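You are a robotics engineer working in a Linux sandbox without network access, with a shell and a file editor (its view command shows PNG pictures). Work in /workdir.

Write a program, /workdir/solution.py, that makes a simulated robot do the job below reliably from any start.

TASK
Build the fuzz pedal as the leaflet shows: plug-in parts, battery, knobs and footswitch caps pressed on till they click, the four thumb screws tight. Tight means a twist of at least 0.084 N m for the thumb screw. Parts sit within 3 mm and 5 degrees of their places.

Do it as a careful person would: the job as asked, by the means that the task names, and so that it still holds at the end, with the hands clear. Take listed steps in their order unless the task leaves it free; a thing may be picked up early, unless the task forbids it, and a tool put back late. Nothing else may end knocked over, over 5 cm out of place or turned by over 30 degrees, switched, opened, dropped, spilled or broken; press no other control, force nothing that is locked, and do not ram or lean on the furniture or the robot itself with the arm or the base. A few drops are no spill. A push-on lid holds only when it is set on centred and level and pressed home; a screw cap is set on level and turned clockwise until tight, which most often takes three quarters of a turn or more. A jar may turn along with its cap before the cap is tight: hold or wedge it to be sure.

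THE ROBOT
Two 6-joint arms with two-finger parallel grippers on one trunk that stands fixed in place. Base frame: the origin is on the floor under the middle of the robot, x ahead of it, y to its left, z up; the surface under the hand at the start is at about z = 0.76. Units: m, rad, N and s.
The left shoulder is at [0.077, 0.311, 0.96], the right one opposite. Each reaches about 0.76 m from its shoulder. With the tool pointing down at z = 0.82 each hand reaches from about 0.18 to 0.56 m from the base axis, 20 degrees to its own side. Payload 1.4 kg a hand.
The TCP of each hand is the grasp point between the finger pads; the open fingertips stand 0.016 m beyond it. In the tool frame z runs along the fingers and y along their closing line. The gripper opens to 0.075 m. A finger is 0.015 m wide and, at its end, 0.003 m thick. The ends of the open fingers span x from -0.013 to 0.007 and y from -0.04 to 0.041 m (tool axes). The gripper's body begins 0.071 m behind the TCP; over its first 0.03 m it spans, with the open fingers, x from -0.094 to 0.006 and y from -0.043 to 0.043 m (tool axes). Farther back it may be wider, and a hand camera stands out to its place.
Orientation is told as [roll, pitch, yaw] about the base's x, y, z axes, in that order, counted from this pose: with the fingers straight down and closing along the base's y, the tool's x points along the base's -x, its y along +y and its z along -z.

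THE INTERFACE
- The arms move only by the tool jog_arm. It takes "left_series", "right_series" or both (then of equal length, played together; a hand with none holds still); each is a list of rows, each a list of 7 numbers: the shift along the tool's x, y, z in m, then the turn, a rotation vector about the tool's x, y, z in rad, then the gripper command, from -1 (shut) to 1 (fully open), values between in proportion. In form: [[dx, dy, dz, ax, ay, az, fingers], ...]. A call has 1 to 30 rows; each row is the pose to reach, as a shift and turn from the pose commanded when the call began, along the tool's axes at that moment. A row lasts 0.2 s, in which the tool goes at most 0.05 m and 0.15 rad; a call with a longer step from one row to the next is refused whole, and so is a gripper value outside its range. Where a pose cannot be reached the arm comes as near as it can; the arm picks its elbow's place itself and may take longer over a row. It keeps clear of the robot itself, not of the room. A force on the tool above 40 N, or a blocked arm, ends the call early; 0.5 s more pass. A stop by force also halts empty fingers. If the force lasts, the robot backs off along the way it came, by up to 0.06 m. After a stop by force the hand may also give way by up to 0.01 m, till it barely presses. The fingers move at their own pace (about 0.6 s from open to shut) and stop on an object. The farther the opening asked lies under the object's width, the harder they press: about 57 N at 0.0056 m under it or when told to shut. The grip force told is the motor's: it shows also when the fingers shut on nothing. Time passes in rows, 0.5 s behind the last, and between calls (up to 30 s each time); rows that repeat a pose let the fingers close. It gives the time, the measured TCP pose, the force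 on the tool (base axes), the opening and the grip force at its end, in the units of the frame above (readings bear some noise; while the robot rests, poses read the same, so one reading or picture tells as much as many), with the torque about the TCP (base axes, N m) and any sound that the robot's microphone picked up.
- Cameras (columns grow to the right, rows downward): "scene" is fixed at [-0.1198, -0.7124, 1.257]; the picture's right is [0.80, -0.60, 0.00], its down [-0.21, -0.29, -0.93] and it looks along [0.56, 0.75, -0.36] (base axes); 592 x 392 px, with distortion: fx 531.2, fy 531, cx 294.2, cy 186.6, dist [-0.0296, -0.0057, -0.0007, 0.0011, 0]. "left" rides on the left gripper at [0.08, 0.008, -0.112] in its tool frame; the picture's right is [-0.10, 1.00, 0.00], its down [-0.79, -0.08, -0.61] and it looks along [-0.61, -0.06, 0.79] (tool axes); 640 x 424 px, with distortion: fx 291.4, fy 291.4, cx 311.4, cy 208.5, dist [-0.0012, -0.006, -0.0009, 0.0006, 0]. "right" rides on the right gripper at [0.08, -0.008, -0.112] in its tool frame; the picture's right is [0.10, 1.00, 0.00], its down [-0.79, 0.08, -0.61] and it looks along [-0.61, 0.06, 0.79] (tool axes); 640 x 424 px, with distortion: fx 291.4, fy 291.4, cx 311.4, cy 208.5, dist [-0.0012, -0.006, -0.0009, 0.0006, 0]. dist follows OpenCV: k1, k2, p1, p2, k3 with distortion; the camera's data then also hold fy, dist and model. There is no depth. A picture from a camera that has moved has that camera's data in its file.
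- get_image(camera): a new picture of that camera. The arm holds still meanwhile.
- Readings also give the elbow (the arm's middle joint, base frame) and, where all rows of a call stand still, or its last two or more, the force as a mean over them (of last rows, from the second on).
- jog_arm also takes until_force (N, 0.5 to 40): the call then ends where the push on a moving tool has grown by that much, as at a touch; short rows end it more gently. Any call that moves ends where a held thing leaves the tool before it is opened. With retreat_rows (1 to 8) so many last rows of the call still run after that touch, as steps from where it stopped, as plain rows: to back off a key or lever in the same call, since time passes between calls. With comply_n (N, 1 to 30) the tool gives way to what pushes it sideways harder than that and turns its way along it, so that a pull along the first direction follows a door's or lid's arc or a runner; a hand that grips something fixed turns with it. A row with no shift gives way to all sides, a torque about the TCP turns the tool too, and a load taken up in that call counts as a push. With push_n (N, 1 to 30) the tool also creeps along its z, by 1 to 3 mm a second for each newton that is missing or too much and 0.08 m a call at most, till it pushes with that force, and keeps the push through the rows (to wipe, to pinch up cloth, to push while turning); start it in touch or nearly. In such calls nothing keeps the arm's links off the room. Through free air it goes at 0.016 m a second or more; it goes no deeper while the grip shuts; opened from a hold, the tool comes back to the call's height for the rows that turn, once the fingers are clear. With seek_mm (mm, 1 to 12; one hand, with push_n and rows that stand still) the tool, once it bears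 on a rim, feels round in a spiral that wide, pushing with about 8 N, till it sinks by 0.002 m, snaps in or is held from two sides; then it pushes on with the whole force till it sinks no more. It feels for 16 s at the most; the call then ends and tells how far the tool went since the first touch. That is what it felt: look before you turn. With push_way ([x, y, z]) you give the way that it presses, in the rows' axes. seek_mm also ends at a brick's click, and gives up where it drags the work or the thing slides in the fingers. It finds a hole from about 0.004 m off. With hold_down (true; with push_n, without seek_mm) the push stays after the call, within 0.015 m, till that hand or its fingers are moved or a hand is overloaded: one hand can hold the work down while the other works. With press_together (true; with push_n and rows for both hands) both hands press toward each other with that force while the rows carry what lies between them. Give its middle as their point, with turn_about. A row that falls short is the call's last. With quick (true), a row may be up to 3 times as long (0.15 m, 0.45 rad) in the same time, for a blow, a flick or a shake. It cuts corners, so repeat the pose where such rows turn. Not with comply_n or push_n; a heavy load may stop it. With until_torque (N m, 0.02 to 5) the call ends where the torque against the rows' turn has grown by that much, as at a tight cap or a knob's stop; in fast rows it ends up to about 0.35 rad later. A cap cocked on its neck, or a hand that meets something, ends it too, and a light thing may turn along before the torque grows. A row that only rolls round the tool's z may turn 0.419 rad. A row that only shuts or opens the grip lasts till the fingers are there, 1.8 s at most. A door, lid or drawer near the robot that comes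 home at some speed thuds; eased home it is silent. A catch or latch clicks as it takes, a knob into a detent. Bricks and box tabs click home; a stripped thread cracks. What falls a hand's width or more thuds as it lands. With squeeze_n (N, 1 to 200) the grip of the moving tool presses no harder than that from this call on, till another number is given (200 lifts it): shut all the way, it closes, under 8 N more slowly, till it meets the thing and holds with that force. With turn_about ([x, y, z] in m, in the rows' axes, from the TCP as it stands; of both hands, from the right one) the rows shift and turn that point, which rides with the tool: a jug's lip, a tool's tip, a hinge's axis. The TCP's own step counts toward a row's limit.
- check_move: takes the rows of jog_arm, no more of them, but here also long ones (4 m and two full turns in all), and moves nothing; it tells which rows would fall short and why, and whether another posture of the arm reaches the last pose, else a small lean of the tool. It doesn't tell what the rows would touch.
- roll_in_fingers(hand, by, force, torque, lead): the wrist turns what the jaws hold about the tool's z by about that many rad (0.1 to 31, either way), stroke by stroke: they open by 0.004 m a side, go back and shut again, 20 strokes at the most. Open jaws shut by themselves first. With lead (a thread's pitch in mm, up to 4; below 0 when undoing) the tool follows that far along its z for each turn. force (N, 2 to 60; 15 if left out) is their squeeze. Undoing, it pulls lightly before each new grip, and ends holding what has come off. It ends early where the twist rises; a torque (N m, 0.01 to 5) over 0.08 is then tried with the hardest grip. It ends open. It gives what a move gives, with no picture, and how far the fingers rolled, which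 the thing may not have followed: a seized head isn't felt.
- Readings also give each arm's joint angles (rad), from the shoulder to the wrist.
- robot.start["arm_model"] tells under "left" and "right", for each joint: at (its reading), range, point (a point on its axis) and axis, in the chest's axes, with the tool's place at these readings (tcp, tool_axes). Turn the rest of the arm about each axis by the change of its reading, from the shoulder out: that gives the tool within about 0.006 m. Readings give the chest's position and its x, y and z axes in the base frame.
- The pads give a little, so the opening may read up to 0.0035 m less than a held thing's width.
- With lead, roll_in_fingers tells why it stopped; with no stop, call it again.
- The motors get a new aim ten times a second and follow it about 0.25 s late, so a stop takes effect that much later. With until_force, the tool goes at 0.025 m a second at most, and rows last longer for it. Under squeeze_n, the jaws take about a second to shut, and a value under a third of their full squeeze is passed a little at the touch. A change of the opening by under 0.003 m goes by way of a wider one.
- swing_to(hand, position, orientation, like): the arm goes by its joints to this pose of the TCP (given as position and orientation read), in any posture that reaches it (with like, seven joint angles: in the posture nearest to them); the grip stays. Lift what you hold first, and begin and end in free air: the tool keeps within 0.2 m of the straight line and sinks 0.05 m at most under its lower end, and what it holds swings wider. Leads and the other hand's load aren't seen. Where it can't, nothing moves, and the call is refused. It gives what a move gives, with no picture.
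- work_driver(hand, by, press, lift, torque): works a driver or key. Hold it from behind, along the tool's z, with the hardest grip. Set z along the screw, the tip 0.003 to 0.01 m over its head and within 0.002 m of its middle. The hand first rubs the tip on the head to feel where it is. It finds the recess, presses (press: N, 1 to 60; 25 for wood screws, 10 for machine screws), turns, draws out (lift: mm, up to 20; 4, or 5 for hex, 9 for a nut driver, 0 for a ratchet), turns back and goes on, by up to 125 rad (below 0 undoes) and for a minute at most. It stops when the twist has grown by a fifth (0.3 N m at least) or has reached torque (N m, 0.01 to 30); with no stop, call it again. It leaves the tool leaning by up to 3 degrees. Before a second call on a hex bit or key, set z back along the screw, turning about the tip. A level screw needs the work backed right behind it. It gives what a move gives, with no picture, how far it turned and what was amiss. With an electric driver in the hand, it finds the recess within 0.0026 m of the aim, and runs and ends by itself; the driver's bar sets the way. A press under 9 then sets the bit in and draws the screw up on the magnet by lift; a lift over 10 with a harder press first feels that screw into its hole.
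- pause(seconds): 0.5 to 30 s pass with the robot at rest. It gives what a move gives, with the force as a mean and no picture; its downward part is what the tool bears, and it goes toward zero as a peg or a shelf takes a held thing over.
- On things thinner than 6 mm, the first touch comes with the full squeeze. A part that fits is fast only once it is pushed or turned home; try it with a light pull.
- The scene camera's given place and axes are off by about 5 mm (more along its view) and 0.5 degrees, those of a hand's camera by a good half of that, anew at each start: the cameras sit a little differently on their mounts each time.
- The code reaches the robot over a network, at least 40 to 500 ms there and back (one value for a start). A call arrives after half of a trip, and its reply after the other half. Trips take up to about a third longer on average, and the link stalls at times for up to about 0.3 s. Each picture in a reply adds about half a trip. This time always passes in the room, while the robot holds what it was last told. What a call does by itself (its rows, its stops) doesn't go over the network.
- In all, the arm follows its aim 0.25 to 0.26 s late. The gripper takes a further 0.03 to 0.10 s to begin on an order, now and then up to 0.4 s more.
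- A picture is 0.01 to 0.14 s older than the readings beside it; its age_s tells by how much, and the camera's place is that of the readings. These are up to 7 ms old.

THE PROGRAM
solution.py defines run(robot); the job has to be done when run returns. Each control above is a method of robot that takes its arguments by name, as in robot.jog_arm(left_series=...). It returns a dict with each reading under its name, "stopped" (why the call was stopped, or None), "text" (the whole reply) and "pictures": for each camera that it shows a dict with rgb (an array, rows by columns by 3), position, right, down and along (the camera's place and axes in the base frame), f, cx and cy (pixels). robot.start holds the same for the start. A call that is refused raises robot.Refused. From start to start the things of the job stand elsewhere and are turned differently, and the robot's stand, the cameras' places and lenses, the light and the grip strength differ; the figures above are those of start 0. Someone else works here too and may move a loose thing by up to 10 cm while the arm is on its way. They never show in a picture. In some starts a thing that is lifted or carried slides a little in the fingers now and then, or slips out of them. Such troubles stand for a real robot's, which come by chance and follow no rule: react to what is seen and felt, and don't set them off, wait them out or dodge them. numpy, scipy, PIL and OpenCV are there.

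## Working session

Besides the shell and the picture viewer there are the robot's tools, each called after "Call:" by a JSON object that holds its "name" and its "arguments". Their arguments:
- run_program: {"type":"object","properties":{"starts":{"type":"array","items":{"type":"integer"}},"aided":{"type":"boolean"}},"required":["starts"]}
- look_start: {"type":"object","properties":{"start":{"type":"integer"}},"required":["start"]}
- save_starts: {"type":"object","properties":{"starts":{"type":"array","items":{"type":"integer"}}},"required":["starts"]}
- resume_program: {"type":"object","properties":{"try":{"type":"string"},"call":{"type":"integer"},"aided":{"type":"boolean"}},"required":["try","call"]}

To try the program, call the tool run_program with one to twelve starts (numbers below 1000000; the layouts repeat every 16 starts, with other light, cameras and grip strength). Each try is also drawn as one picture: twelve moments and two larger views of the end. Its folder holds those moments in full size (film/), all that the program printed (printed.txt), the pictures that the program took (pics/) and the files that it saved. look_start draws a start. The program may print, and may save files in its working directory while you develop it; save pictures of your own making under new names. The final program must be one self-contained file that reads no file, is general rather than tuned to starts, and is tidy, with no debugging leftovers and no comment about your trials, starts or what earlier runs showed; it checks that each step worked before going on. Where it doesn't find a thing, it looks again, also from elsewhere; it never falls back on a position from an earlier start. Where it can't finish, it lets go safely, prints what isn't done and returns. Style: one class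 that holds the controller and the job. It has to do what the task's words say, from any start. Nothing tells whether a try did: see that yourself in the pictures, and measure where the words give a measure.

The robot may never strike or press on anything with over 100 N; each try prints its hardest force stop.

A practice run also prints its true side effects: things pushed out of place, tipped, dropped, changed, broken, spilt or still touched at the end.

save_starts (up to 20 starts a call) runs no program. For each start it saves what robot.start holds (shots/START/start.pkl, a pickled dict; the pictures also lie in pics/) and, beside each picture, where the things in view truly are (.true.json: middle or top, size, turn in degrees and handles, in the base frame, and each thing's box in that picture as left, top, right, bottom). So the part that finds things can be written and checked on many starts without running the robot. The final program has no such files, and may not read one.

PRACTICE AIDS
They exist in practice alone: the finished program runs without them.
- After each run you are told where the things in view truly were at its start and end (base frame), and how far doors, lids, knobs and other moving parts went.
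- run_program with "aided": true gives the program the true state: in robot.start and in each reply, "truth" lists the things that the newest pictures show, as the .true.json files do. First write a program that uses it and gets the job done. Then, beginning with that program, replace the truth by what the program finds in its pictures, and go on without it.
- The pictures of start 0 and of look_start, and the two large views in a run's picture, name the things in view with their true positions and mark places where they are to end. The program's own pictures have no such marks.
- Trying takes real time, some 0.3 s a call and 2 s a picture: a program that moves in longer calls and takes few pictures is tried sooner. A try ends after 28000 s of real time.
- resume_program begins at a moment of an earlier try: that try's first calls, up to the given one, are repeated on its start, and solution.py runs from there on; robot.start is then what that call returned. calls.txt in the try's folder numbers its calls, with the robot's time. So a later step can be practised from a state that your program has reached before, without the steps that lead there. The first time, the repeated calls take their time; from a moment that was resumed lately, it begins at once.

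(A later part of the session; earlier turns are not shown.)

```bash
cd /workdir; awk '/===== capacitor/,/===== chip/' runs/019_start3/log.txt | grep -v -E "push|lined" | cut -c1-170; echo ------; awk '/===== transistor/,/===== batt/' runs/019_start9/log.txt | grep -v -E "push|lined"| cut -c1-170
```

```text
  79 ===== capacitor 1 cpu 33
  85 cand capacitor 32 s0.49 c0.75 [476.2 107.1 789.3] t89 [32, 31, 31]
  85 plan capacitor REST [370.   200.   763.18] yaw 72.0 tilt 90.0 contact [0.0 0.0 12.4] w 10.6 lean 1 0
  94 gripped 9.3 pre: capacitor s0.52 n50 u1.5 calls 9
  96 lifted 9.3 capacitor unseen [-12.4 0.0 11.7]
 110 cand capacitor 36 s0.49 c0.87 [371.3 201.2 764.1] t87 [36, 36, 36]
 110 plan capacitor REST [370.   200.   763.81] yaw 0.0 tilt 90.0 contact [0.0 0.0 11.3] w 10.6 lean 3 0
 115 gripped 9.7 pre: capacitor s0.53 n59 u1.3 calls 5
 117 lifted 9.7 capacitor unseen [11.7 -0.0 12.4]
 131 cand capacitor 30 s0.46 c0.78 [370.9 199.8 763.3] t88 [30, 30, 29]
 131 plan capacitor REST [370.   200.   763.72] yaw 0.0 tilt 90.0 contact [0.0 0.0 11.3] w 10.6 lean 2 0
 139 gripped 9.5 pre: capacitor s0.55 n59 u0.9 calls 8
 141 lifted 9.5 capacitor unseen [11.0 -0.0 12.3]
 154 cand capacitor 31 s0.47 c0.79 [368.6 200.3 763.0] t90 [31, 31, 30]
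 154 plan capacitor REST [370.   200.   763.57] yaw 0.0 tilt 90.0 contact [0.0 0.0 11.3] w 10.6 lean 0 0
 161 gripped 9.5 pre: capacitor s0.52 n59 u1.0 calls 7
 163 lifted 9.5 capacitor unseen [12.0 0.0 13.8]
 176 cand capacitor 30 s0.45 c0.76 [369.3 199.2 762.8] t89 [30, 29, 29]
Setback: the capacitor does not come to lie well.
 185 sits True [-0.1 -0.6 0.1][0.3 -0.5 -0.0] board s0.55 n390 u2.4 ; board s0.66 n449 u3.2
 191 cand capacitor -18 s0.09 c0.00 [365.1 199.8 762.9] t89 [-32]
 191 NOT THERE
 197 cand capacitor 25 s0.36 c0.82 [310.9 251.9 763.8] t90 [25, 24, 23]
 203 cand capacitor 35 s0.52 c0.82 [311.1 252.4 763.8] t87 [35, 35, 34]
 203 plan capacitor REST [370.   200.   763.05] yaw 0.0 tilt 90.0 contact [0.0 0.0 11.3] w 10.6 lean 3 0
 212 gripped 9.2 pre: capacitor s0.51 n59 u1.7 calls 9
 214 lifted 9.2 capacitor unseen [11.5 0.0 13.3]
 228 cand capacitor 36 s0.50 c0.88 [371.2 199.3 763.2] t89 [35, 35, 34]
 228 plan capacitor REST [370.   200.   763.17] yaw 0.0 tilt 90.0 contact [0.0 0.0 11.3] w 10.6 lean 2 0
 235 gripped 9.3 pre: capacitor s0.51 n59 u2.1 calls 7
 237 lifted 9.3 capacitor unseen [12.1 -0.0 13.9]
 251 cand capacitor 36 s0.50 c0.87 [370.9 200.7 763.2] t88 [36, 35, 35]
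 251 plan capacitor REST [370.   200.   763.26] yaw 0.0 tilt 90.0 contact [0.0 0.0 11.3] w 10.6 lean 2 0
 260 gripped 9.4 pre: capacitor s0.52 n59 u1.6 calls 9
 262 lifted 9.4 capacitor unseen [11.9 0.0 13.6]
 275 cand capacitor 31 s0.45 c0.79 [367.6 199.9 762.5] t89 [31, 30, 30]
 275 plan capacitor REST [370.   200.   763.21] yaw 0.0 tilt 90.0 contact [0.0 0.0 11.3] w 10.6 lean 1 0
 283 gripped 9.6 pre: capacitor s0.52 n59 u0.7 calls 8
 285 lifted 9.6 capacitor unseen [12.2 0.0 12.9]
 298 cand capacitor 32 s0.46 c0.81 [369.3 201.2 762.4] t88 [31, 31, 31]
Setback: the capacitor does not come to lie well.
 298 GIVE UP the capacitor does not come to lie well
 300 CK capacitor
 300 ===== capacitor 2 cpu 78
 307 cand capacitor 36 s0.68 c0.69 [568.5 156.3 783.5] t2 [35, 35, 35]
 307 plan capacitor direct contact [0.0 0.0 13.9] w 10.6 lean 21 22
 317 gripped 9.6 pre: capacitor s0.50 n47 u1.1 calls 10
 319 lifted 9.6 capacitor unseen [2.9 0.0 23.7]
 321  aim board s0.68 n448 u2.9 capacitor unseen [-0.3 -1.0 15.5][-0.0 0.2 0.2]
 330  aim board s0.67 n440 u2.3 capacitor unseen [0.4 0.1 9.4][0.1 -0.2 -0.3]
 333   down [0.2 -0.1 4.4][-0.1 -0.3 0.2] [-1.9 1.0 3.8]
 336   !! None heard: snap
 337 ENTERED capacitor
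 340 CK capacitor
 340 ===== chip 3 cpu 82
------
 238 ===== transistor 5 cpu 51
 245 cand transistor 12 s0.28 c0.61 [499.3 228.0 788.0] t89 [12, 11, 10]
 245 plan transistor REST [370.   200.   763.12] yaw 72.0 tilt 90.0 contact [0.0 0.0 7.7] w 9.5 lean 6 8
 253 gripped 8.5 pre: transistor s0.31 n50 u1.9 calls 8
 255 lifted 8.5 transistor unseen [-3.2 0.0 13.9]
 268 cand transistor 11 s0.30 c0.57 [372.9 209.4 757.0] t1 [11, 11, 11]
 268 plan transistor direct contact [0.0 0.0 11.8] w 9.5 lean 7 7
 274   !! stopped in row 1 (left hand): the force on the tool passed its limit at 40 N (the readings are from after the stop); the commanded pose is now the measured one 
Setback: the fingers did not close on the transistor.
 276   !! None stops so far: 1, the hardest at 40 N
 277   !! None stops so far: 1, the hardest at 40 N
 278   !! None stops so far: 1, the hardest at 40 N
 279   !! None stops so far: 1, the hardest at 40 N
 281   !! None stops so far: 1, the hardest at 40 N
 284   !! None stops so far: 1, the hardest at 40 N
 285 sits True [0.2 0.4 -0.1][-0.3 -0.6 0.2] board s0.56 n333 u1.3 ; board s0.55 n374 u1.6
 286   !! None stops so far: 1, the hardest at 40 N
 288   !! None stops so far: 1, the hardest at 40 N
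 290   !! None stops so far: 1, the hardest at 40 N
 291 cand transistor 12 s0.26 c0.53 [373.7 215.8 756.7] t1 [11, 11, 11]
 291 plan transistor direct contact [0.0 0.0 12.0] w 9.5 lean 1 1
 292   !! None stops so far: 1, the hardest at 40 N
 293   !! None stops so far: 1, the hardest at 40 N
 295   !! None stops so far: 1, the hardest at 40 N
 296   !! None stops so far: 1, the hardest at 40 N
 297   !! None stops so far: 1, the hardest at 40 N
 298   !! None stops so far: 1, the hardest at 40 N
 299   !! None stops so far: 1, the hardest at 40 N
 300   !! None stops so far: 1, the hardest at 40 N
Setback: the fingers did not close on the transistor.
 300 GIVE UP the fingers did not close on the transistor
 301   !! None stops so far: 1, the hardest at 40 N
 302   !! None stops so far: 1, the hardest at 40 N
 302 CK transistor
 302 ===== transistor 6 cpu 72
 303   !! None stops so far: 1, the hardest at 40 N
 304   !! None stops so far: 1, the hardest at 40 N
 306   !! None stops so far: 1, the hardest at 40 N
 309   !! None stops so far: 1, the hardest at 40 N
 310 cand transistor 16 s0.42 c0.65 [576.7 259.2 781.6] t1 [15, 14, 11]
 310 plan transistor direct contact [0.0 0.0 12.2] w 9.5 lean 15 14
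 311   !! None stops so far: 1, the hardest at 40 N
 313   !! None stops so far: 1, the hardest at 40 N
 315   !! None stops so far: 1, the hardest at 40 N
 316   !! None stops so far: 1, the hardest at 40 N
 317   !! None stops so far: 1, the hardest at 40 N
 318   !! None stops so far: 1, the hardest at 40 N
 318 gripped 9.0 pre: transistor s0.66 n39 u1.4 calls 8
 319   !! None stops so far: 1, the hardest at 40 N
 320 lifted 9.0 transistor unseen [-5.4 0.0 24.3]
 321   !! None stops so far: 1, the hardest at 40 N
 322  aim board s0.56 n340 u4.2 transistor unseen [-1.7 -2.7 17.4][-0.1 -0.1 0.1]
 323   !! None stops so far: 1, the hardest at 40 N
 324   !! None stops so far: 1, the hardest at 40 N
 325  aim board s0.58 n311 u3.3 transistor unseen [0.7 0.6 8.3][0.2 0.2 -0.2]
 326   !! None stops so far: 1, the hardest at 40 N
 327   !! None stops so far: 1, the hardest at 40 N
 328   !! None stops so far: 1, the hardest at 40 N
 328   down [0.1 -0.7 4.0][-0.0 -0.0 -0.2] [0.1 1.3 3.5]
 329   !! None stops so far: 1, the hardest at 40 N
 330   !! None heard: snap stops so far: 1, the hardest at 40 N
 331   !! None stops so far: 1, the hardest at 40 N
 331 ENTERED transistor
 332   !! None stops so far: 1, the hardest at 40 N
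 333   !! None stops so far: 1, the hardest at 40 N
 334   !! None stops so far: 1, the hardest at 40 N
 334 CK transistor
 334 ===== battery 7 cpu 76
```

```bash
cd /workdir; grep -v -E "push|stops so far" runs/019_start10/log.txt | cut -c1-150 | sed -n '1,140p'
```

```text
   2 outline board True [619.2  178.17 791.15] yaw -0.7 tilt 0.0
  16 outline parts tray True [569.68 180.4  785.81] yaw 0.1 tilt 0.0
  16 cand battery 89 s0.67 c0.67 [545.2 220.4 786.3] t1 [89, 86, 85]
  16 cand relay 39 s0.74 c0.58 [557.3 156.9 796.3] t89 [39, 27, 27]
  16 cand capacitor 27 s0.62 c0.49 [473.0 99.5 786.4] t0 [27, 21, 11]
  16 cand capacitor 11 s0.41 c0.55 [653.4 102.8 785.4] t1 [11, 9, 9]
  16 cand chip 39 s0.49 c0.72 [548.6 111.6 788.5] t69 [32, 28, 26]
  16 cand transistor 19 s0.52 c0.49 [510.4 152.9 786.4] t1 [18, 13, 13]
  16 cand transistor 13 s0.36 c0.65 [579.9 103.6 786.2] t2 [13, 4, 4]
  18 outline enclosure True [571.87 -17.28 761.36] yaw 0.1 tilt 0.0
  23 tour enclosure s0.71 n327 u4.0 ; enclosure s0.63 n391 u3.0 [573.62 -17.73 759.13] yaw 0.2 tilt 0.1
  23 plan enclosure direct contact [-25.3 71.0 30.2] w 3.0 lean 22 23
  39 gripped 2.7 pre: enclosure s0.68 n422 u2.1 calls 16
  48 outline enclosure True [360.    20.54 760.15] yaw 0.1 tilt 0.0
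  53 tour enclosure s0.68 n334 u3.5 ; enclosure s0.54 n366 u4.4 [361.29  18.98 759.05] yaw 0.2 tilt 0.1
  53 CK prepared
  53 ===== board 0 cpu 29
  55 plan board direct contact [22.3 0.0 8.5] w 11.4 lean 38 37
  62 gripped 10.8 pre: board s0.59 n497 u2.4 calls 7
  64 lifted 10.8 board s0.58 n458 u0.4 [25.2 -0.1 4.7]
  66  aim enclosure s0.57 n270 u2.6 board s0.63 n459 u0.5 [-3.1 1.0 14.6][-0.0 0.6 0.0]
  69  lined 3 [-0.1 0.3 11.9][-0.0 -0.1 0.1]
  70  aim enclosure s0.58 n267 u3.1 board s0.62 n459 u0.2 [0.2 0.2 12.1][0.0 -0.2 0.1]
  78  lined 8 [0.6 -0.6 10.8][-0.2 -0.3 0.1]
  79   down [-1.3 0.7 2.3][0.2 0.2 -0.0] [0.4 -0.1 0.4]
  79 ENTERED board
  80   down [-0.3 -0.3 0.3][-0.0 0.0 -0.0] [-0.2 -0.4 4.2]
  89 sits True [-0.3 -0.4 0.2][0.2 -0.9 -0.1] board s0.63 n465 u1.3 ; board s0.56 n388 u2.0
  89 CK board
  89 ===== capacitor 1 cpu 31
  95 cand capacitor 33 s0.70 c0.62 [476.3 97.8 783.7] t0 [33, 33, 33]
  95 plan capacitor direct contact [0.0 0.0 13.9] w 10.6 lean 0 1
 101 gripped 9.6 pre: capacitor s0.87 n42 u0.7 calls 6
 103 lifted 9.6 capacitor unseen [-0.3 0.0 24.3]
 106  aim board s0.59 n423 u2.5 capacitor unseen [-1.0 -0.1 16.4][0.1 0.0 0.0]
 112  lined 6 [0.3 -0.3 9.9][-0.0 -0.0 -0.6]
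 113  aim board s0.57 n415 u1.8 capacitor unseen [0.4 -0.4 9.8][0.0 -0.1 -0.6]
 116  lined 3 [-0.0 0.2 6.7][0.1 0.0 -0.4]
 117   down [0.3 -0.1 5.4][0.0 -0.1 -0.1] [-0.8 -0.6 3.2]
 120   !! None heard: snap
 121 ENTERED capacitor
 124 CK capacitor
 124 ===== capacitor 2 cpu 38
 132 cand capacitor 26 s0.57 c0.64 [657.1 102.0 782.1] t2 [26, 26, 26]
 132 plan capacitor direct contact [0.0 0.0 14.7] w 10.6 lean 39 38
 141 gripped 9.3 pre: capacitor s0.46 n44 u1.7 calls 9
 143 lifted 9.3 capacitor unseen [11.6 0.0 24.1]
 145  aim board s0.64 n438 u6.5 capacitor unseen [-1.3 -1.3 15.5][0.3 -0.1 -0.5]
 149  lined 4 [-0.2 -0.1 8.9][0.2 -0.2 0.0]
 150  aim board s0.63 n420 u1.6 capacitor unseen [-0.0 0.1 9.0][0.3 -0.3 0.0]
 152  lined 2 [0.3 0.1 6.9][-0.4 -0.4 1.7]
 153   down [1.3 -0.7 4.9][0.0 -0.3 0.2] [-1.9 -1.4 3.6]
 156   !! None heard: snap
 157 ENTERED capacitor
 160 CK capacitor
 160 ===== chip 3 cpu 41
 168 cand chip 31 s0.33 c0.83 [551.6 110.2 786.1] t68 [30, 30, 26]
 168 plan chip REST [370.   200.   760.69] yaw 0.0 tilt 70.0 contact [-2.3 0.0 9.1] w 19.7 lean 29 28
 179 gripped 18.5 pre: chip s0.50 n63 u2.6 calls 11
 181 lifted 18.5 chip unseen [13.6 0.0 12.4]
 195 cand chip 25 s0.41 c0.38 [369.8 199.8 760.6] t71 [25, 25, 25]
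 195 plan chip direct contact [-0.5 0.0 10.4] w 19.7 lean 19 52
 203 gripped 18.8 pre: chip s0.52 n49 u3.0 calls 8
 205 lifted 18.8 chip unseen [12.9 0.0 20.2]
 207  aim board s0.41 n102 u3.9 chip unseen [-1.0 0.5 16.3][0.1 0.2 0.3]
 208  lined 1 [0.3 -0.3 9.0][0.1 0.2 -0.2]
 209  aim board s0.47 n49 u2.1 chip unseen [0.5 -0.1 8.9][0.1 0.2 -0.1]
 210  lined 1 [-0.2 0.2 6.8][-0.1 0.3 0.1]
 211   down [2.6 -1.2 5.8][-0.8 -0.8 0.4] [0.1 0.2 4.0]
 213   !! None left hand out of reach, approached as far as the arm can: row 1 (row 1: the arm would meet the robot's body; short by 0.004 m and 0.017
 215   !! None left hand out of reach, approached as far as the arm can: row 2 (row 2: the arm would meet the robot's body; short by 0.022 m and 0.07 
 217   !! None left hand out of reach, approached as far as the arm can: row 2 (row 2: the arm would meet the robot's body; short by 0.038 m and 0.14 
 220   down [1.7 -0.6 7.7][-1.2 -0.4 0.3] [0.2 -1.2 -3.0]
 221  aim board s0.38 n43 u3.4 chip unseen [1.4 -0.9 7.8][-1.1 -0.6 0.4]
 228  lined 7 [1.2 -1.6 8.0][-0.5 -0.5 -0.7]
 229   down [1.7 0.3 4.7][0.0 -0.5 0.0] [-0.7 2.4 2.7]
 231   !! None left hand out of reach, approached as far as the arm can: row 1 (row 1: the arm would meet the robot's body; short by 0.005 m and 0.017
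 233   !! None left hand out of reach, approached as far as the arm can: row 2 (row 2: the arm would meet the robot's body; short by 0.026 m and 0.087
 235   !! None left hand out of reach, approached as far as the arm can: row 1 (row 1: the arm would meet the robot's body; short by 0.005 m and 0.017
 238   down [1.5 -0.7 8.7][-0.3 -0.5 -0.0] [1.1 -2.5 -2.2]
 239  aim board s0.45 n48 u4.1 chip unseen [1.7 -1.0 8.9][-0.4 -0.5 0.0]
 245  lined 6 [1.0 -0.1 6.8][0.0 -0.2 0.0]
 246   down [2.2 -1.4 4.6][-0.2 -0.4 0.1] [-2.0 2.7 4.8]
 248   !! None left hand out of reach, approached as far as the arm can: row 1 (row 1: the arm would meet the robot's body; short by 0.006 m and 0.017
 250   !! None left hand out of reach, approached as far as the arm can: row 2 (row 2: the arm would meet the robot's body; short by 0.023 m and 0.087
 252   !! None left hand out of reach, approached as far as the arm can: row 2 (row 2: the arm would meet the robot's body; short by 0.039 m and 0.14 
 255   down [1.6 -1.2 8.5][-0.2 -0.1 -0.0] [0.8 -1.6 -2.2]
 256  aim board s0.47 n51 u3.7 chip unseen [1.4 -0.9 8.0][-0.2 -0.1 0.0]
 264  lined 8 [-0.3 0.9 6.8][0.3 -0.2 0.5]
 265   down [-0.1 -1.1 4.9][-0.1 -0.3 -0.3] [-0.5 0.0 3.6]
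 266   !! None left hand out of reach, approached as far as the arm can: row 2 (row 2: the arm would meet the robot's body; short by 0.006 m and 0.017
 268   !! None left hand out of reach, approached as far as the arm can: row 2 (row 2: the arm would meet the robot's body; short by 0.011 m and 0.035
 270   !! None left hand out of reach, approached as far as the arm can: row 2 (row 2: the arm would meet the robot's body; short by 0.027 m and 0.105
 272   !! None left hand out of reach, approached as far as the arm can: row 1 (row 1: the arm would meet the robot's body; short by 0.005 m and 0.017
 275   down [-1.9 0.4 8.3][0.1 0.1 -0.4] [1.7 -1.6 -2.0]
Setback: the board is not where it was.
 277   down [-4.7 4.0 26.9][0.8 0.5 -0.5] [0.6 1.3 -2.0]
 280   down [12.8 181.0 -13.6][1.4 0.1 24.9] [-0.2 0.7 3.9]
 291 sits False [-0.3 -0.1 0.3][0.1 -0.5 -0.0] board s0.22 n389 u3.9 ; board s0.14 n333 u4.7
 298 outline board True [366.32  23.95 782.23] yaw -1.8 tilt 5.9
 302 tour board s0.30 n438 u6.0 ; board s0.33 n354 u2.5 [366.38  23.95 781.92] yaw -1.8 tilt 5.9
 302 plan board direct contact [21.5 0.0 9.6] w 11.4 lean 20 15
Setback: the board is not where it was.
 316 outline board True [365.81  23.57 780.76] yaw -2.9 tilt 4.7
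 321 tour board s0.29 n440 u4.2 ; board s0.37 n331 u3.8 [365.85  23.57 780.66] yaw -2.9 tilt 4.7
 321 plan board direct contact [20.8 0.0 10.1] w 11.4 lean 14 15
Setback: the board is not where it was.
Setback: the board is not where it was.
 324 GIVE UP the board is not where it was
 326 CK chip
 326 ===== relay 4 cpu 58
 333 cand relay 36 s0.75 c0.33 [562.0 155.9 790.4] t89 [36, 36, 36]
 333 plan relay REST [320.   280.   765.09] yaw 0.0 tilt 90.0 contact [0.0 2.9 7.4] w 10.7 lean 16 15
 344 gripped 9.5 pre: relay s0.72 n55 u1.9 calls 11
 346 lifted 9.5 relay unseen [-3.1 0.0 10.6]
 362 cand relay 47 s0.74 c0.57 [317.6 277.6 766.2] t90 [47, 47, 47]
 362 plan relay REST [320.   280.   755.31] yaw 15.0 tilt 0.0 contact [0.0 1.1 15.9] w 10.7 lean 38 52
 369 gripped 9.5 pre: relay s0.75 n43 u3.5 calls 7
 371 lifted 9.5 relay unseen [16.3 0.0 23.2]
 386 cand relay 42 s0.66 c0.47 [323.0 279.5 755.8] t3 [42, 41, 41]
 386 plan relay direct contact [-0.1 0.0 14.4] w 19.7 lean 3 5
 392 gripped 18.7 pre: relay s0.81 n55 u1.2 calls 6
 394 lifted 18.9 relay unseen [0.4 -0.0 26.1]
 396  aim board s0.42 n407 u1.2 relay unseen [0.5 -1.8 18.7][-0.2 0.2 -0.4]
 400  lined 4 [0.2 -0.0 9.7][0.3 0.1 0.6]
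 401  aim board s0.40 n406 u1.1 relay unseen [0.5 -0.2 10.0][0.2 -0.1 0.6]
 407  lined 6 [0.3 -0.3 6.9][-0.5 -0.3 -1.2]
 408   down [1.6 -1.3 2.7][-0.3 -0.4 -0.1] [-1.6 1.0 0.3]
 409   down [2.9 -2.6 0.2][-0.6 -0.6 -0.1] [-0.1 -0.5 1.1]
 418   down [7.3 -0.0 1.3][0.5 -1.6 0.2] [-0.5 0.9 -1.0]
Setback: the board is not where it was.
 423   down [-45.9 256.5 -23.9][1.1 -1.6 37.1] [0.2 0.5 3.8]
 434 sits False [-10.2 4.3 10.1][-3.9 1.3 -3.0] board s0.32 n429 u2.6 ; board s0.37 n336 u2.6
 441 outline board True [367.79  23.55 777.03] yaw -0.7 tilt 3.5
 445 tour board s0.36 n441 u3.0 ; board s0.37 n330 u1.7 [366.59  23.64 779.21] yaw -0.9 tilt 3.8
 445 plan board direct contact [21.5 0.0 9.6] w 11.4 lean 11 15
Setback: the board is not where it was.
 459 outline board True [368.27  23.43 775.39] yaw -1.3 tilt 3.2
 463 tour board s0.34 n439 u4.0 ; board s0.40 n331 u3.4 [366.74  23.42 778.71] yaw -1.2 tilt 3.2
 463 plan board direct contact [21.5 0.0 9.6] w 11.4 lean 12 15
```

```bash
cd /workdir; awk '/===== knob/,/===== cap/' runs/019_start5/log.txt | grep -v -E "stops so far" | cut -c1-140 | awk '!/push (1|7|10|16|20|24) /' | sed -n '1,110p'; python3 - <<'E'
import sys; sys.path.insert(0,'dev')
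from runner import *
import glob,re
for d in sorted(glob.glob('runs/01[5-9]*')):
    try: c=read_calls(d)
    except Exception: continue
    last=-99
    for i,(n,k,r) in enumerate(c):
        if isinstance(r,dict) and 'out of reach' in r.get('text',''):
            if i-last>30:
                m=re.search(r'(\w+) hand out of reach.*',r['text']); s=m.group(1); print(d,i,np.round(r[s+'_joint angles'],2),np.round(r[s+'_position'],3),m.group(0)[60:150])
            last=i
E
```

```text
 373 ===== knob 5 cpu 70
 380 cand knob 26 s0.65 c0.58 [495.9 -132.5 782.8] t1 [23, 15, 13]
 380 pointer True 2.6
 380 plan knob direct contact [0.0 0.0 11.8] w 20.4 lean 1 1
 391 gripped 18.0 pre: knob s0.86 n28 u1.6 calls 11
 393 lifted 18.0 knob unseen [-1.8 -0.0 20.9]
 395  aim board unseen knob unseen [-2.0 -0.5 25.4][0.0 0.1 -0.2]
 396  lined 1 [-0.3 -0.0 17.3][-0.1 0.2 -0.0]
 397  aim board unseen knob unseen [1.1 0.5 15.3][-0.2 1.0 -1.2]
 404  lined 7 [0.0 0.0 14.3][-0.3 1.3 -0.9]
 405   down [0.3 -0.3 10.3][-0.0 0.0 -0.2] [2.0 3.0 -0.4]
 406   down [0.8 -0.4 9.3][-0.0 -0.1 -0.2] [-0.8 0.6 7.4]
 409   push 13 [-0.6 -0.2 8.1][0.1 0.2 -0.3] [-1.0 0.0 11.1]
 412   !! None heard: snap
 413 ENTERED knob
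 416 CK knob
 416 ===== knob 6 cpu 74
 423 cand knob 27 s0.69 c0.55 [499.9 -277.4 782.4] t1 [25, 17, 17]
 423 pointer True 99.1
 423 plan knob direct contact [0.0 0.0 11.8] w 20.4 lean 2 0
 429 gripped 18.1 pre: knob s0.84 n28 u0.8 calls 6
 431 lifted 18.1 knob unseen [-2.7 -0.0 20.5]
 434  aim board unseen knob unseen [-0.7 -0.5 22.7][0.0 -0.3 -0.1]
 435  lined 1 [-0.3 0.2 16.7][-0.1 0.1 0.1]
 436  aim board unseen knob unseen [-0.5 -0.5 16.4][1.1 0.2 -0.6]
 443  lined 7 [-0.5 -0.6 14.8][-0.3 -0.4 -1.5]
 444   down [1.4 0.1 9.7][0.1 -0.4 0.1] [-2.1 -0.9 1.1]
 445   down [2.8 1.5 8.4][0.4 -0.7 0.3] [2.3 1.3 6.8]
 448   push 13 [1.8 0.6 7.5][0.3 -0.6 0.3] [1.8 1.1 12.1]
 452   push 28 [-2.1 -1.4 2.9][-0.3 0.2 0.2] [0.3 1.0 26.7]
 454   down [-1.0 1.3 12.4][0.4 0.1 0.3] [1.0 1.1 -1.3]
 455  aim board unseen knob unseen [-0.5 1.2 12.5][0.5 -0.0 0.2]
 458  lined 3 [0.1 0.1 14.2][0.3 -0.5 1.1]
 459   down [-0.3 -0.3 9.5][0.0 -0.0 0.2] [-0.1 -0.8 1.4]
 460   down [0.4 0.8 8.5][0.3 -0.1 0.1] [1.8 0.7 8.5]
 463   push 13 [-0.5 -0.2 7.4][0.1 -0.0 0.2] [-1.1 -0.8 11.7]
 467   push 28 [-3.8 -2.3 3.7][-0.3 0.5 0.1] [0.3 0.8 26.1]
 469   down [-2.8 -0.4 12.0][0.2 0.3 0.1] [-0.9 0.7 -2.0]
 470  aim board unseen knob unseen [-2.3 -0.2 12.2][0.3 0.2 0.1]
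 472  lined 2 [0.9 0.3 14.5][0.0 0.1 -0.7]
 473   down [0.7 0.3 9.3][0.1 -0.1 0.1] [-1.3 -1.2 2.0]
 474   down [1.5 1.3 8.6][0.4 -0.3 0.1] [2.0 -0.4 8.3]
 477   push 13 [0.8 0.3 7.5][0.2 -0.2 0.1] [-0.3 -0.5 10.7]
 481   push 28 [-2.8 -2.0 2.9][-0.3 0.5 -0.2] [-0.3 -0.3 25.9]
 483   down [-0.7 0.7 11.9][0.5 -0.2 -0.2] [0.4 0.7 -1.7]
 484  aim board unseen knob unseen [-0.6 0.7 11.9][0.6 -0.2 -0.2]
 485   down [-0.8 0.6 9.5][0.1 -0.1 -0.1] [-2.5 -2.3 0.5]
 486   down [0.5 2.2 8.7][0.6 -0.4 0.0] [1.3 0.7 7.4]
 489   push 13 [-0.1 1.3 7.3][0.4 -0.4 -0.0] [1.2 1.3 12.4]
 493   push 28 [-3.7 -1.1 3.4][-0.1 0.4 -0.3] [-0.7 -0.4 26.0]
 494 ENTERED knob
 506   push 13 [401.5 -79.9 826.3] [-2.1 -0.8 12.2]
 510   push 28 [401.1 -80.5 823.7] [0.1 0.9 27.5]
 511   push 34 [398.5 -82.0 818.3] [-1.1 -0.3 29.8]
 513 PRESS_HOME False
 519 sits False [-0.8 2.1 9.2][0.8 -0.4 -0.2] knob s0.38 n29 u9.6 ; knob s0.36 n35 u7.1
Setback: the knob does not click.
 530 cand knob 27 s0.66 c0.52 [392.9 -73.3 808.8] t89 [27, 17, 16]
Setback: the knob lies where it cannot be gripped.
 530 GIVE UP the knob lies where it cannot be gripped
 532 CK knob
 532 ===== knob 7 cpu 80
 539 cand knob 26 s0.64 c0.35 [499.9 -204.6 785.2] t1 [25, 10, 9]
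 539 pointer True 51.3
 539 plan knob direct contact [0.0 0.0 11.1] w 20.4 lean 1 1
 548 gripped 18.4 pre: knob s0.91 n28 u2.1 calls 9
 550 lifted 18.4 knob unseen [-2.0 -0.0 19.2]
 552  aim board unseen knob unseen [0.3 0.5 25.3][-0.5 1.1 0.2]
 555  lined 3 [0.1 0.1 17.2][-0.0 -0.1 -0.3]
 556  aim board unseen knob unseen [0.3 0.1 17.1][-0.0 -0.0 -0.3]
 561  lined 5 [-0.3 -0.1 14.8][0.0 0.4 0.8]
 562   down [-0.3 -0.2 8.3][0.2 -0.2 0.1] [0.8 0.7 2.1]
 563   down [-0.1 0.3 -2.0][0.3 -0.2 0.0] [-0.1 1.1 1.7]
 564   !! None heard: snap
 565 ENTERED knob
 568 CK knob
 568 ===== cap 8 cpu 83
runs/015_start1 214 [0.91 0.51 0.   2.05 0.07 1.92 0.64] [ 0.34 -0.01  0.79] w 2 (row 2: the arm would meet the robot's body; short by 0.008 m and 0.035 rad)
runs/015_start2 134 [0.98 0.62 0.   1.87 0.15 1.86 0.39] [ 0.34 -0.05  0.79] w 3 (row 3: the arm would meet the robot's body; short by 0.008 m and 0.017 rad)
runs/017_start2 199 [0.9  0.48 0.   2.12 0.13 2.08 0.73] [0.34 0.03 0.79] w 1 (row 1: the arm would meet the robot's body; short by 0.005 m and 0.017 rad)
runs/018_start1 472 [ 1.25  0.82  0.    1.26  1.07  1.54 -1.34] [ 0.23 -0.11  0.83] w 3 (row 3: the arm would meet the robot's body; short by 0.017 m and 0.0 rad)
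runs/018_start2 514 [0.57 0.19 0.   2.45 0.3  1.89 0.72] [0.29 0.18 0.79] w 2 (row 2: the arm would meet the robot's body; short by 0.005 m and 0.017 rad)
runs/018_start2 571 [ 0.21 -0.02  0.    2.75 -0.21  1.4   0.53] [0.32 0.19 0.81] w 5 (row 5: the arm would meet the robot's body; short by 0.005 m and 0.0 rad)
runs/018_start2 607 [ 0.21  0.    0.    2.76 -0.24  1.4   0.53] [0.32 0.19 0.81] w 6 (row 6: the arm would meet the robot's body; short by 0.004 m and 0.0 rad)
runs/018_start3 66 [0.26 0.86 0.   0.71 1.52 1.56 0.05] [0.48 0.19 0.95] w 19 (row 19: joint 4 at its end (1 is at the shoulder); short by 0.009 m and 0.122 rad)
runs/019_start10 213 [ 0.99  0.48  0.    2.25 -0.17  2.26  0.74] [0.34 0.02 0.79] w 1 (row 1: the arm would meet the robot's body; short by 0.004 m and 0.017 rad)
```

```bash
cd /workdir; grep -n "seek" dev/*.py | cut -c1-220; grep -rl -i "first touch" runs/*/printed.txt runs/*/log.txt 2>/dev/null; grep -h -i "first touch" runs/*/printed.txt runs/*/log.txt 2>/dev/null | cut -c1-260 | head -20
```

```text
dev/x8.py:17:    r=b.jog(h,[h.command]*3,push_n=8 if t.name=='board' else 14,seek_mm=4,push_way=(h.command[:3,:3].T@-UP).tolist())
dev/x9.py:24:        r=b.jog(h,[h.command]*3,push_n=6,seek_mm=3); say(b,'SEEK',mi(b,seat,h.held),v3(h.force))
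runs/017_start1/printed.txt
runs/017_start2/printed.txt
runs/017_start4/printed.txt
runs/019_start2/log.txt
runs/019_start5/log.txt
 115   !! None the left tool went since the first touch: [-0.0005, -0.0002, -0.0018]
 162   !! stopped in row 3 (left hand): it sank and bears again, or is held from two sides; the commanded pose is now the measured one the left tool went since the first touch: [0.0, -0.0002, -0.003] heard: snap stopped in row 3 (left hand): it sank and bears 
 207   !! stopped in row 3 (left hand): it sank and bears again, or is held from two sides; the commanded pose is now the measured one the left tool went since the first touch: [0.0, -0.0008, -0.0046] heard: snap stopped in row 3 (left hand): it sank and bears
 248   !! None the left tool went since the first touch: [-0.0008, 0.0002, -0.0008]
 302   !! stopped in row 3 (left hand): it sank and bears again, or is held from two sides; the commanded pose is now the measured one the left tool went since the first touch: [-0.0002, 0.0, -0.0025] heard: snap stopped in row 3 (left hand): it sank and bears
 341   !! None the left tool went since the first touch: [-0.0003, -0.0002, -0.0001]
 113   !! stopped in row 3 (left hand): it sank and bears again, or is held from two sides; the commanded pose is now the measured one the left tool went since the first touch: [0.0, -0.0001, -0.0018] heard: snap stopped in row 3 (left hand): it sank and bears
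 155   !! stopped in row 3 (left hand): it sank and bears again, or is held from two sides; the commanded pose is now the measured one the left tool went since the first touch: [0.0, 0.0, -0.0032] heard: snap stopped in row 3 (left hand): it sank and bears aga
 194   !! None the left tool went since the first touch: [-0.0001, -0.0004, -0.0013]
 255   !! stopped in row 3 (left hand): it sank and bears again, or is held from two sides; the commanded pose is now the measured one the left tool went since the first touch: [0.0001, 0.0, -0.0033] heard: snap stopped in row 3 (left hand): it sank and bears 
 298   !! None the left tool went since the first touch: [0.0, -0.0003, -0.0016]
 102   !! stopped in row 3 (left hand): it sank and bears again, or is held from two sides; the commanded pose is now the measured one the left tool went since the first touch: [-0.0001, 0.0, -0.0022] heard: snap stopped in row 3 (left hand): it sank and bears
 148   !! stopped in row 3 (left hand): it sank and bears again, or is held from two sides; the commanded pose is now the measured one the left tool went since the first touch: [0.0001, -0.0001, -0.0032] heard: snap stopped in row 3 (left hand): it sank and be
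 194   !! stopped in row 3 (left hand): it sank and bears again, or is held from two sides; the commanded pose is now the measured one the left tool went since the first touch: [0.0001, -0.0001, -0.0032] heard: snap stopped in row 3 (left hand): it sank and be
 239   !! stopped in row 3 (left hand): it sank and bears again, or is held from two sides; the commanded pose is now the measured one the left tool went since the first touch: [-0.0001, 0.0, -0.0029] heard: snap stopped in row 3 (left hand): it sank and bears
 277   !! None the left tool went since the first touch: [0.0, -0.0004, -0.0006]
 314   !! None the right tool went since the first touch: [-0.0001, 0.0001, -0.0004]
 417   !! None the right tool went since the first touch: [0.0, 0.0001, -0.0003]
 252   !! None the right tool went since the first touch: [-0.0001, 0.0, -0.0002]
 351   !! None the right tool went since the first touch: [0.0001, 0.0001, -0.0003]
```

```bash
cd /workdir; python3 - <<'E'
import sys; sys.path.insert(0,'dev')
from runner import *
import glob
fs=sorted(glob.glob('runs/019_start5/p04[3-6]*aim.jpg'))+sorted(glob.glob('runs/019_start5/p055*aim.jpg'))
print(fs)
b=thaw('runs/019_start5/ck416.pkl'); c=read_calls('runs/019_start5')
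ims=[]
for n in (431,436,455,556):
    p=unpack(c[n][2])['pictures']['right']['rgb'][::-1,::-1,::-1]
    ims.append(cv2.resize(p[130:330,200:460],None,fx=2.4,fy=2.4,interpolation=cv2.INTER_CUBIC))
tile(ims,2,'v/k1.png')
E
```

```text
['runs/019_start5/p0434aim.jpg', 'runs/019_start5/p0436aim.jpg', 'runs/019_start5/p0455aim.jpg', 'runs/019_start5/p0552aim.jpg', 'runs/019_start5/p0556aim.jpg']
```

View /workdir/v/k1.png

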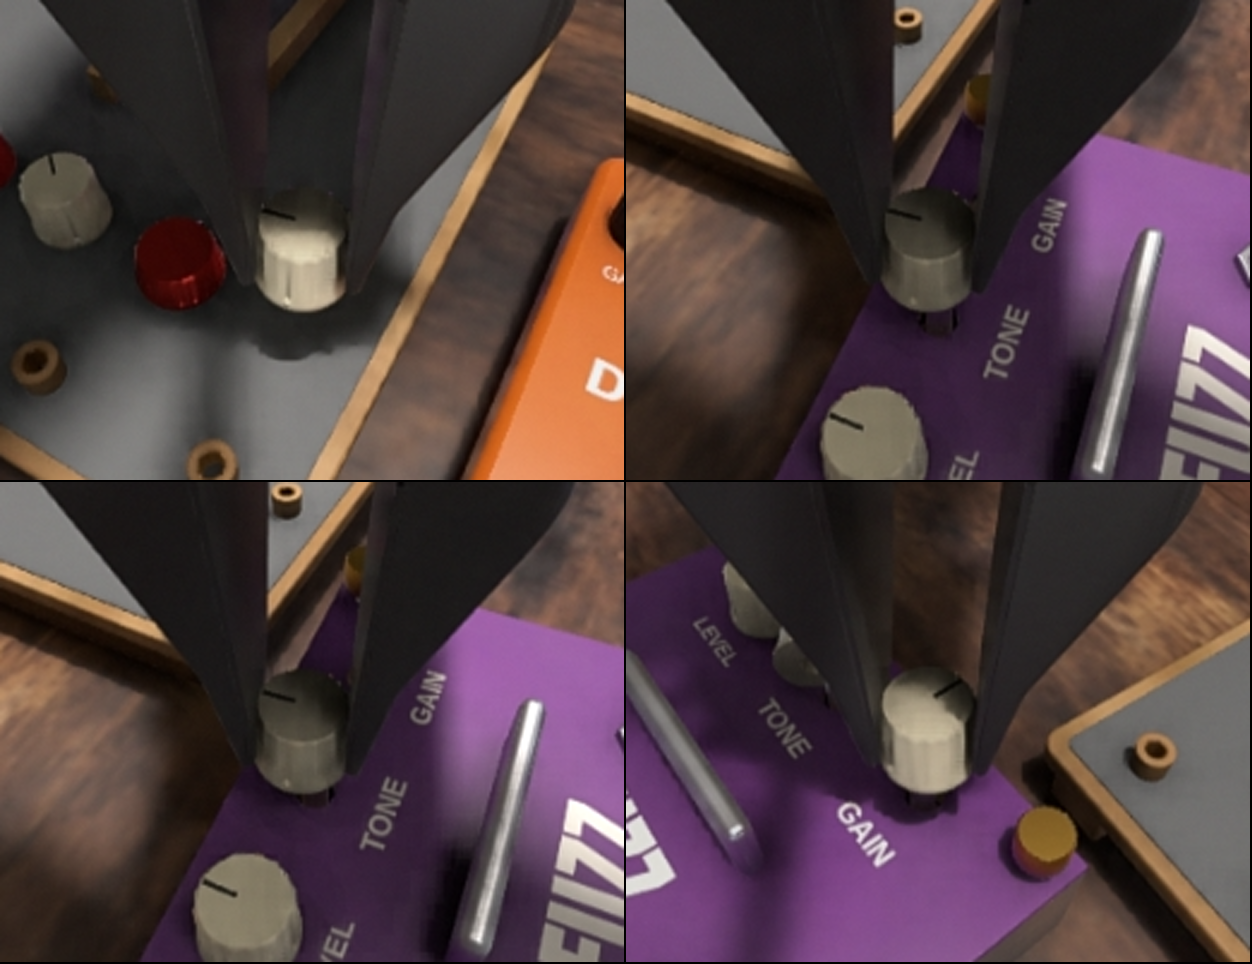

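```bash
cd /workdir; cat > dev/t19.py <<'E'
from runner import *
ims=[]
for ck,side in (('019_start5/ck416',0),('019_start5/ck568',0),('019_start2/ck471',0)):
    b=thaw(f'/workdir/runs/{ck}.pkl'); h=b.right
    v=b.views[-1]; 
    for vv in b.views[-3:]:
        f=vv.fits.get(id(h.plate)); print(ck,[(round(f.support,2),f.count,round(getattr(f,'surprise',0),1)) for f in vv.fits.values()])
    print('board in panel',ps(inverse(h.plate.pose)@b.left.plate.pose))
    ims.append(overlay(b,v,[h.plate,b.left.plate],2,box=(100,0,540,330),gam=0.6))
tile(ims[:2]+[cv2.imread('/workdir/runs/019_start5/p0436aim.jpg')],2,'/workdir/v/t19a.png')
E
cd dev; python3 t19.py
```

```text
019_start5/ck416 [(np.float32(0.65), 46, np.float64(2.4)), (np.float32(0.56), 107, np.float64(3.1))]
019_start5/ck416 [(np.float32(0.61), 264, np.float64(3.6))]
019_start5/ck416 [(np.float32(0.63), 66, np.float64(10.9)), (np.float32(0.6), 227, np.float64(3.3))]
board in panel [ 19.71  -1.77 -23.97] yaw 0.5 tilt 0.2
019_start5/ck568 [(np.float32(0.69), 71, np.float64(3.0))]
019_start5/ck568 [(np.float32(0.38), 178, np.float64(3.6)), (np.float32(0.63), 206, np.float64(16.1))]
019_start5/ck568 [(np.float32(0.45), 182, np.float64(13.7)), (np.float32(0.62), 204, np.float64(2.0))]
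board in panel [ 18.92  -2.38 -23.18] yaw 1.0 tilt 1.2
019_start2/ck471 []
019_start2/ck471 [(np.float32(0.64), 218, np.float64(3.6))]
019_start2/ck471 [(np.float32(0.68), 212, np.float64(3.9))]
board in panel [ 17.02  -0.13 -23.88] yaw 0.3 tilt 0.6
```

View /workdir/v/t19a.png

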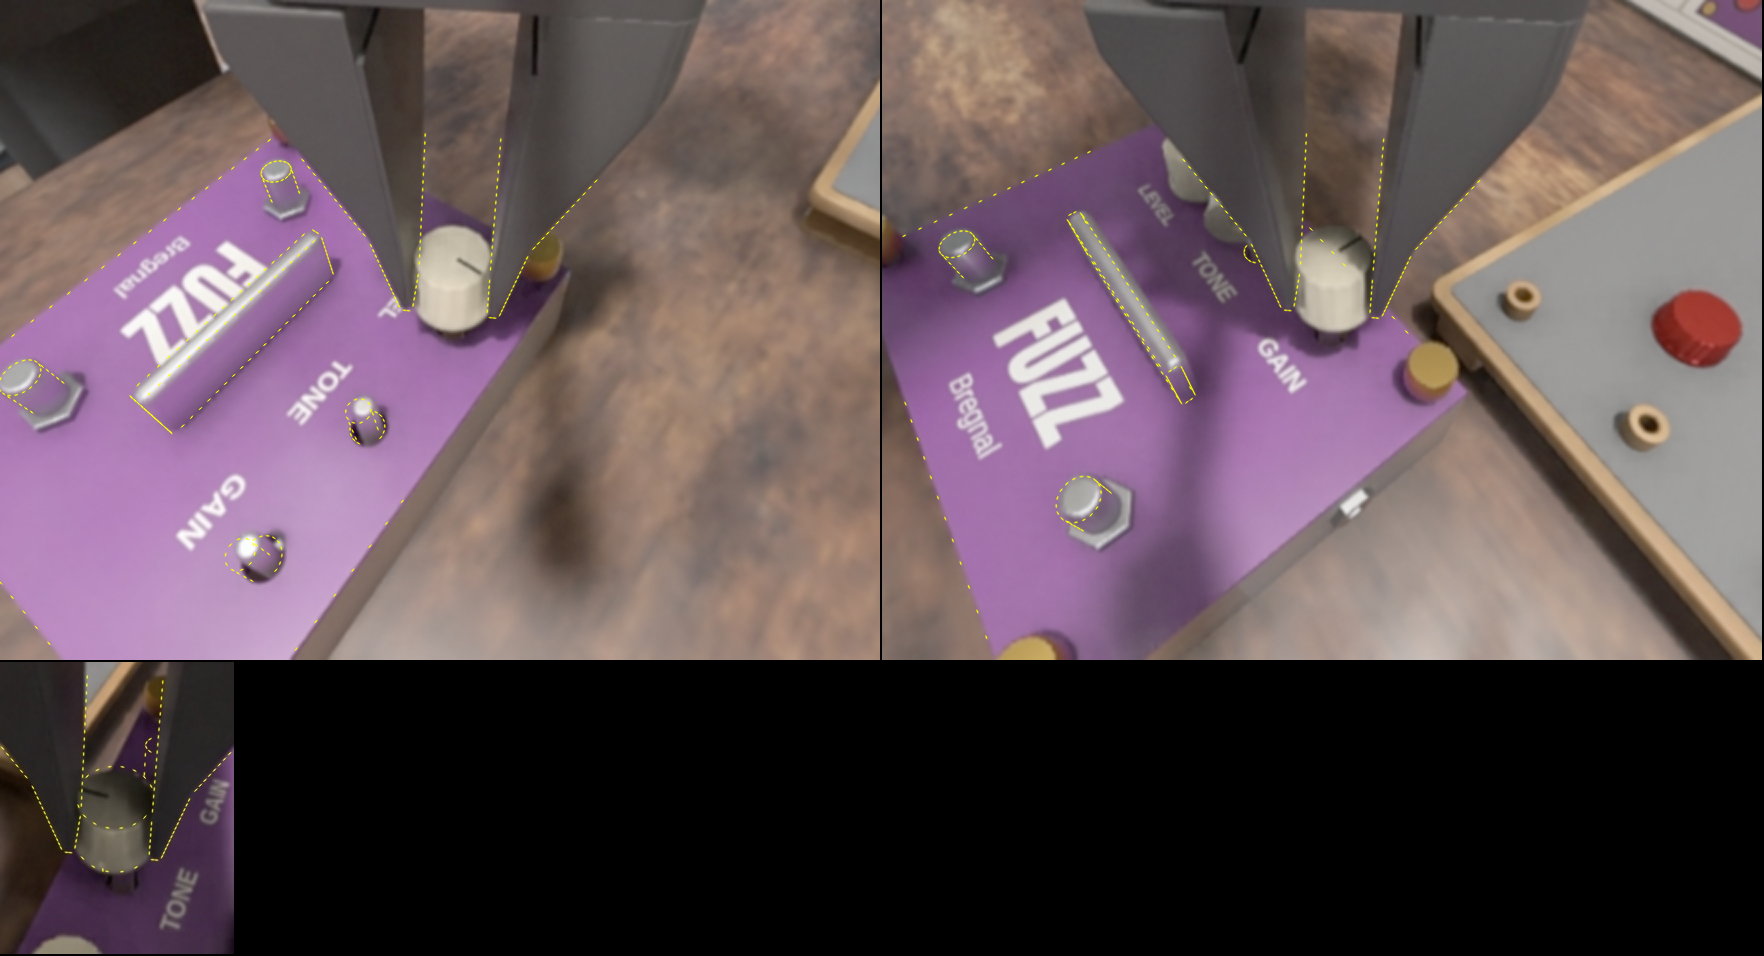

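```bash
cd /workdir; cat > dev/x11.py <<'E'
from tr import *
def run(robot):
    b=PedalBuilder(robot); h=b.left; out=[]
    for x,y in ((0.27,0.02),(0.3,0.02),(0.33,0.02),(0.36,0.02),(0.39,0.02),(0.42,0.02),(0.33,-0.04),(0.36,-0.04),(0.3,0.2),(0.34,0.2),(0.38,0.2),(0.3,0.32),(0.34,0.32),(0.38,0.32),(0.5,0.2)):
        az=np.arctan2(y-h.arm.base[1],x-h.arm.base[0]); line=[]
        for lean in (-35,0,25,40,55):
            zs=np.arange(0.87,0.70,-0.006)[:29]
            rows=[[*step_between(np.eye(4),inverse(h.command)@frame((x,y,z),leaning(az,lean*DEG))).tolist(),-0.7] for z in zs]
            try: r=robot.check_move(left_series=rows)
            except robot.Refused as e: line.append('REF'); continue
            out.append((x,y,lean,r['text']))
            m=re.search(r'row (\d+): ([^;]*)',r['text'])
            line.append(f"{zs[int(m.group(1))-1]:.3f}{'b' if 'body' in m.group(2) else '?'}" if m else '-')
        print(x,y,*line)
    pickle.dump(out,open('scan.pkl','wb')); print(out[1][3][:500])
E
echo "import sys
sys.path.insert(0,'/workdir/dev')
from x11 import run" > solution.py
```

```text
(no output)
```

Call:
{"name": "run_program", "arguments": {"starts": [0]}}

```text
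start 0: the program ran to its end; ended at 6 s after 75 calls; force stops 0; side effects: none; picture: runs/021_start0/film.png
truly, at the start (base frame, m): circuit board middle [0.618, 0.178, 0.817], turned -90.0 degrees; pedal face panel middle [0.589, -0.217, 0.805], turned -93.0 degrees; transistor middle [0.478, 0.139, 0.793], turned -103.0 degrees; transistor middle [0.553, 0.208, 0.793], turned -160.0 degrees; capacitor middle [0.552, 0.09, 0.795], turned -123.0 degrees; capacitor middle [0.589, 0.256, 0.795], turned 116.0 degrees; amplifier chip middle [0.559, 0.134, 0.791], turned 69.0 degrees; relay middle [0.613, 0.101, 0.794], turned 38.0 degrees; pedal battery middle [0.489, 0.194, 0.8], turned 18.0 degrees; thumb screw middle [0.464, -0.138, 0.796], turned 177.0 degrees; thumb screw middle [0.461, -0.186, 0.796], turned 177.0 degrees; thumb screw middle [0.465, -0.253, 0.795], turned 28.0 degrees; thumb screw middle [0.456, -0.282, 0.796], turned 177.0 degrees; pedal knob middle [0.503, -0.14, 0.794], turned -93.0 degrees; pedal knob middle [0.499, -0.212, 0.794], turned -43.0 degrees; pedal knob middle [0.495, -0.284, 0.794], turned 7.0 degrees
truly, at the end (base frame, m): circuit board middle [0.618, 0.178, 0.817], turned -90.0 degrees; pedal face panel middle [0.589, -0.217, 0.805], turned -93.0 degrees; transistor middle [0.478, 0.139, 0.793], turned -103.0 degrees; transistor middle [0.553, 0.208, 0.793], turned -160.0 degrees; capacitor middle [0.552, 0.09, 0.795], turned -123.0 degrees; capacitor middle [0.589, 0.256, 0.795], turned 116.0 degrees; amplifier chip middle [0.559, 0.134, 0.791], turned 69.0 degrees; relay middle [0.613, 0.101, 0.794], turned 38.0 degrees; pedal battery middle [0.489, 0.194, 0.8], turned 18.0 degrees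; thumb screw middle [0.464, -0.138, 0.796], turned 177.0 degrees; thumb screw middle [0.461, -0.186, 0.796], turned 177.0 degrees; thumb screw middle [0.465, -0.253, 0.795], turned 28.0 degrees; thumb screw middle [0.456, -0.282, 0.796], turned 177.0 degrees; pedal knob middle [0.503, -0.14, 0.794], turned -93.0 degrees; pedal knob middle [0.499, -0.212, 0.794], turned -43.0 degrees; pedal knob middle [0.495, -0.284, 0.794], turned 7.0 degrees
0.27 0.02 0.870? - - - 0.726b
0.3 0.02 0.870? - - - 0.720b
0.33 0.02 0.870? - - - -
0.36 0.02 0.870? - - - -
0.39 0.02 0.870? - - - -
0.42 0.02 0.870? - - - -
0.33 -0.04 0.870? - - - -
0.36 -0.04 0.870? - - - -
0.3 0.2 - - - 0.828b 0.870b
0.34 0.2 0.870? - - - 0.720?
0.38 0.2 0.870? - - - -
0.3 0.32 - - 0.786b 0.828b 0.870b
0.34 0.32 0.870? - - - 0.738?
0.38 0.32 0.870? - - - -
0.5 0.2 0.870? - - - -
every row is in reach
```

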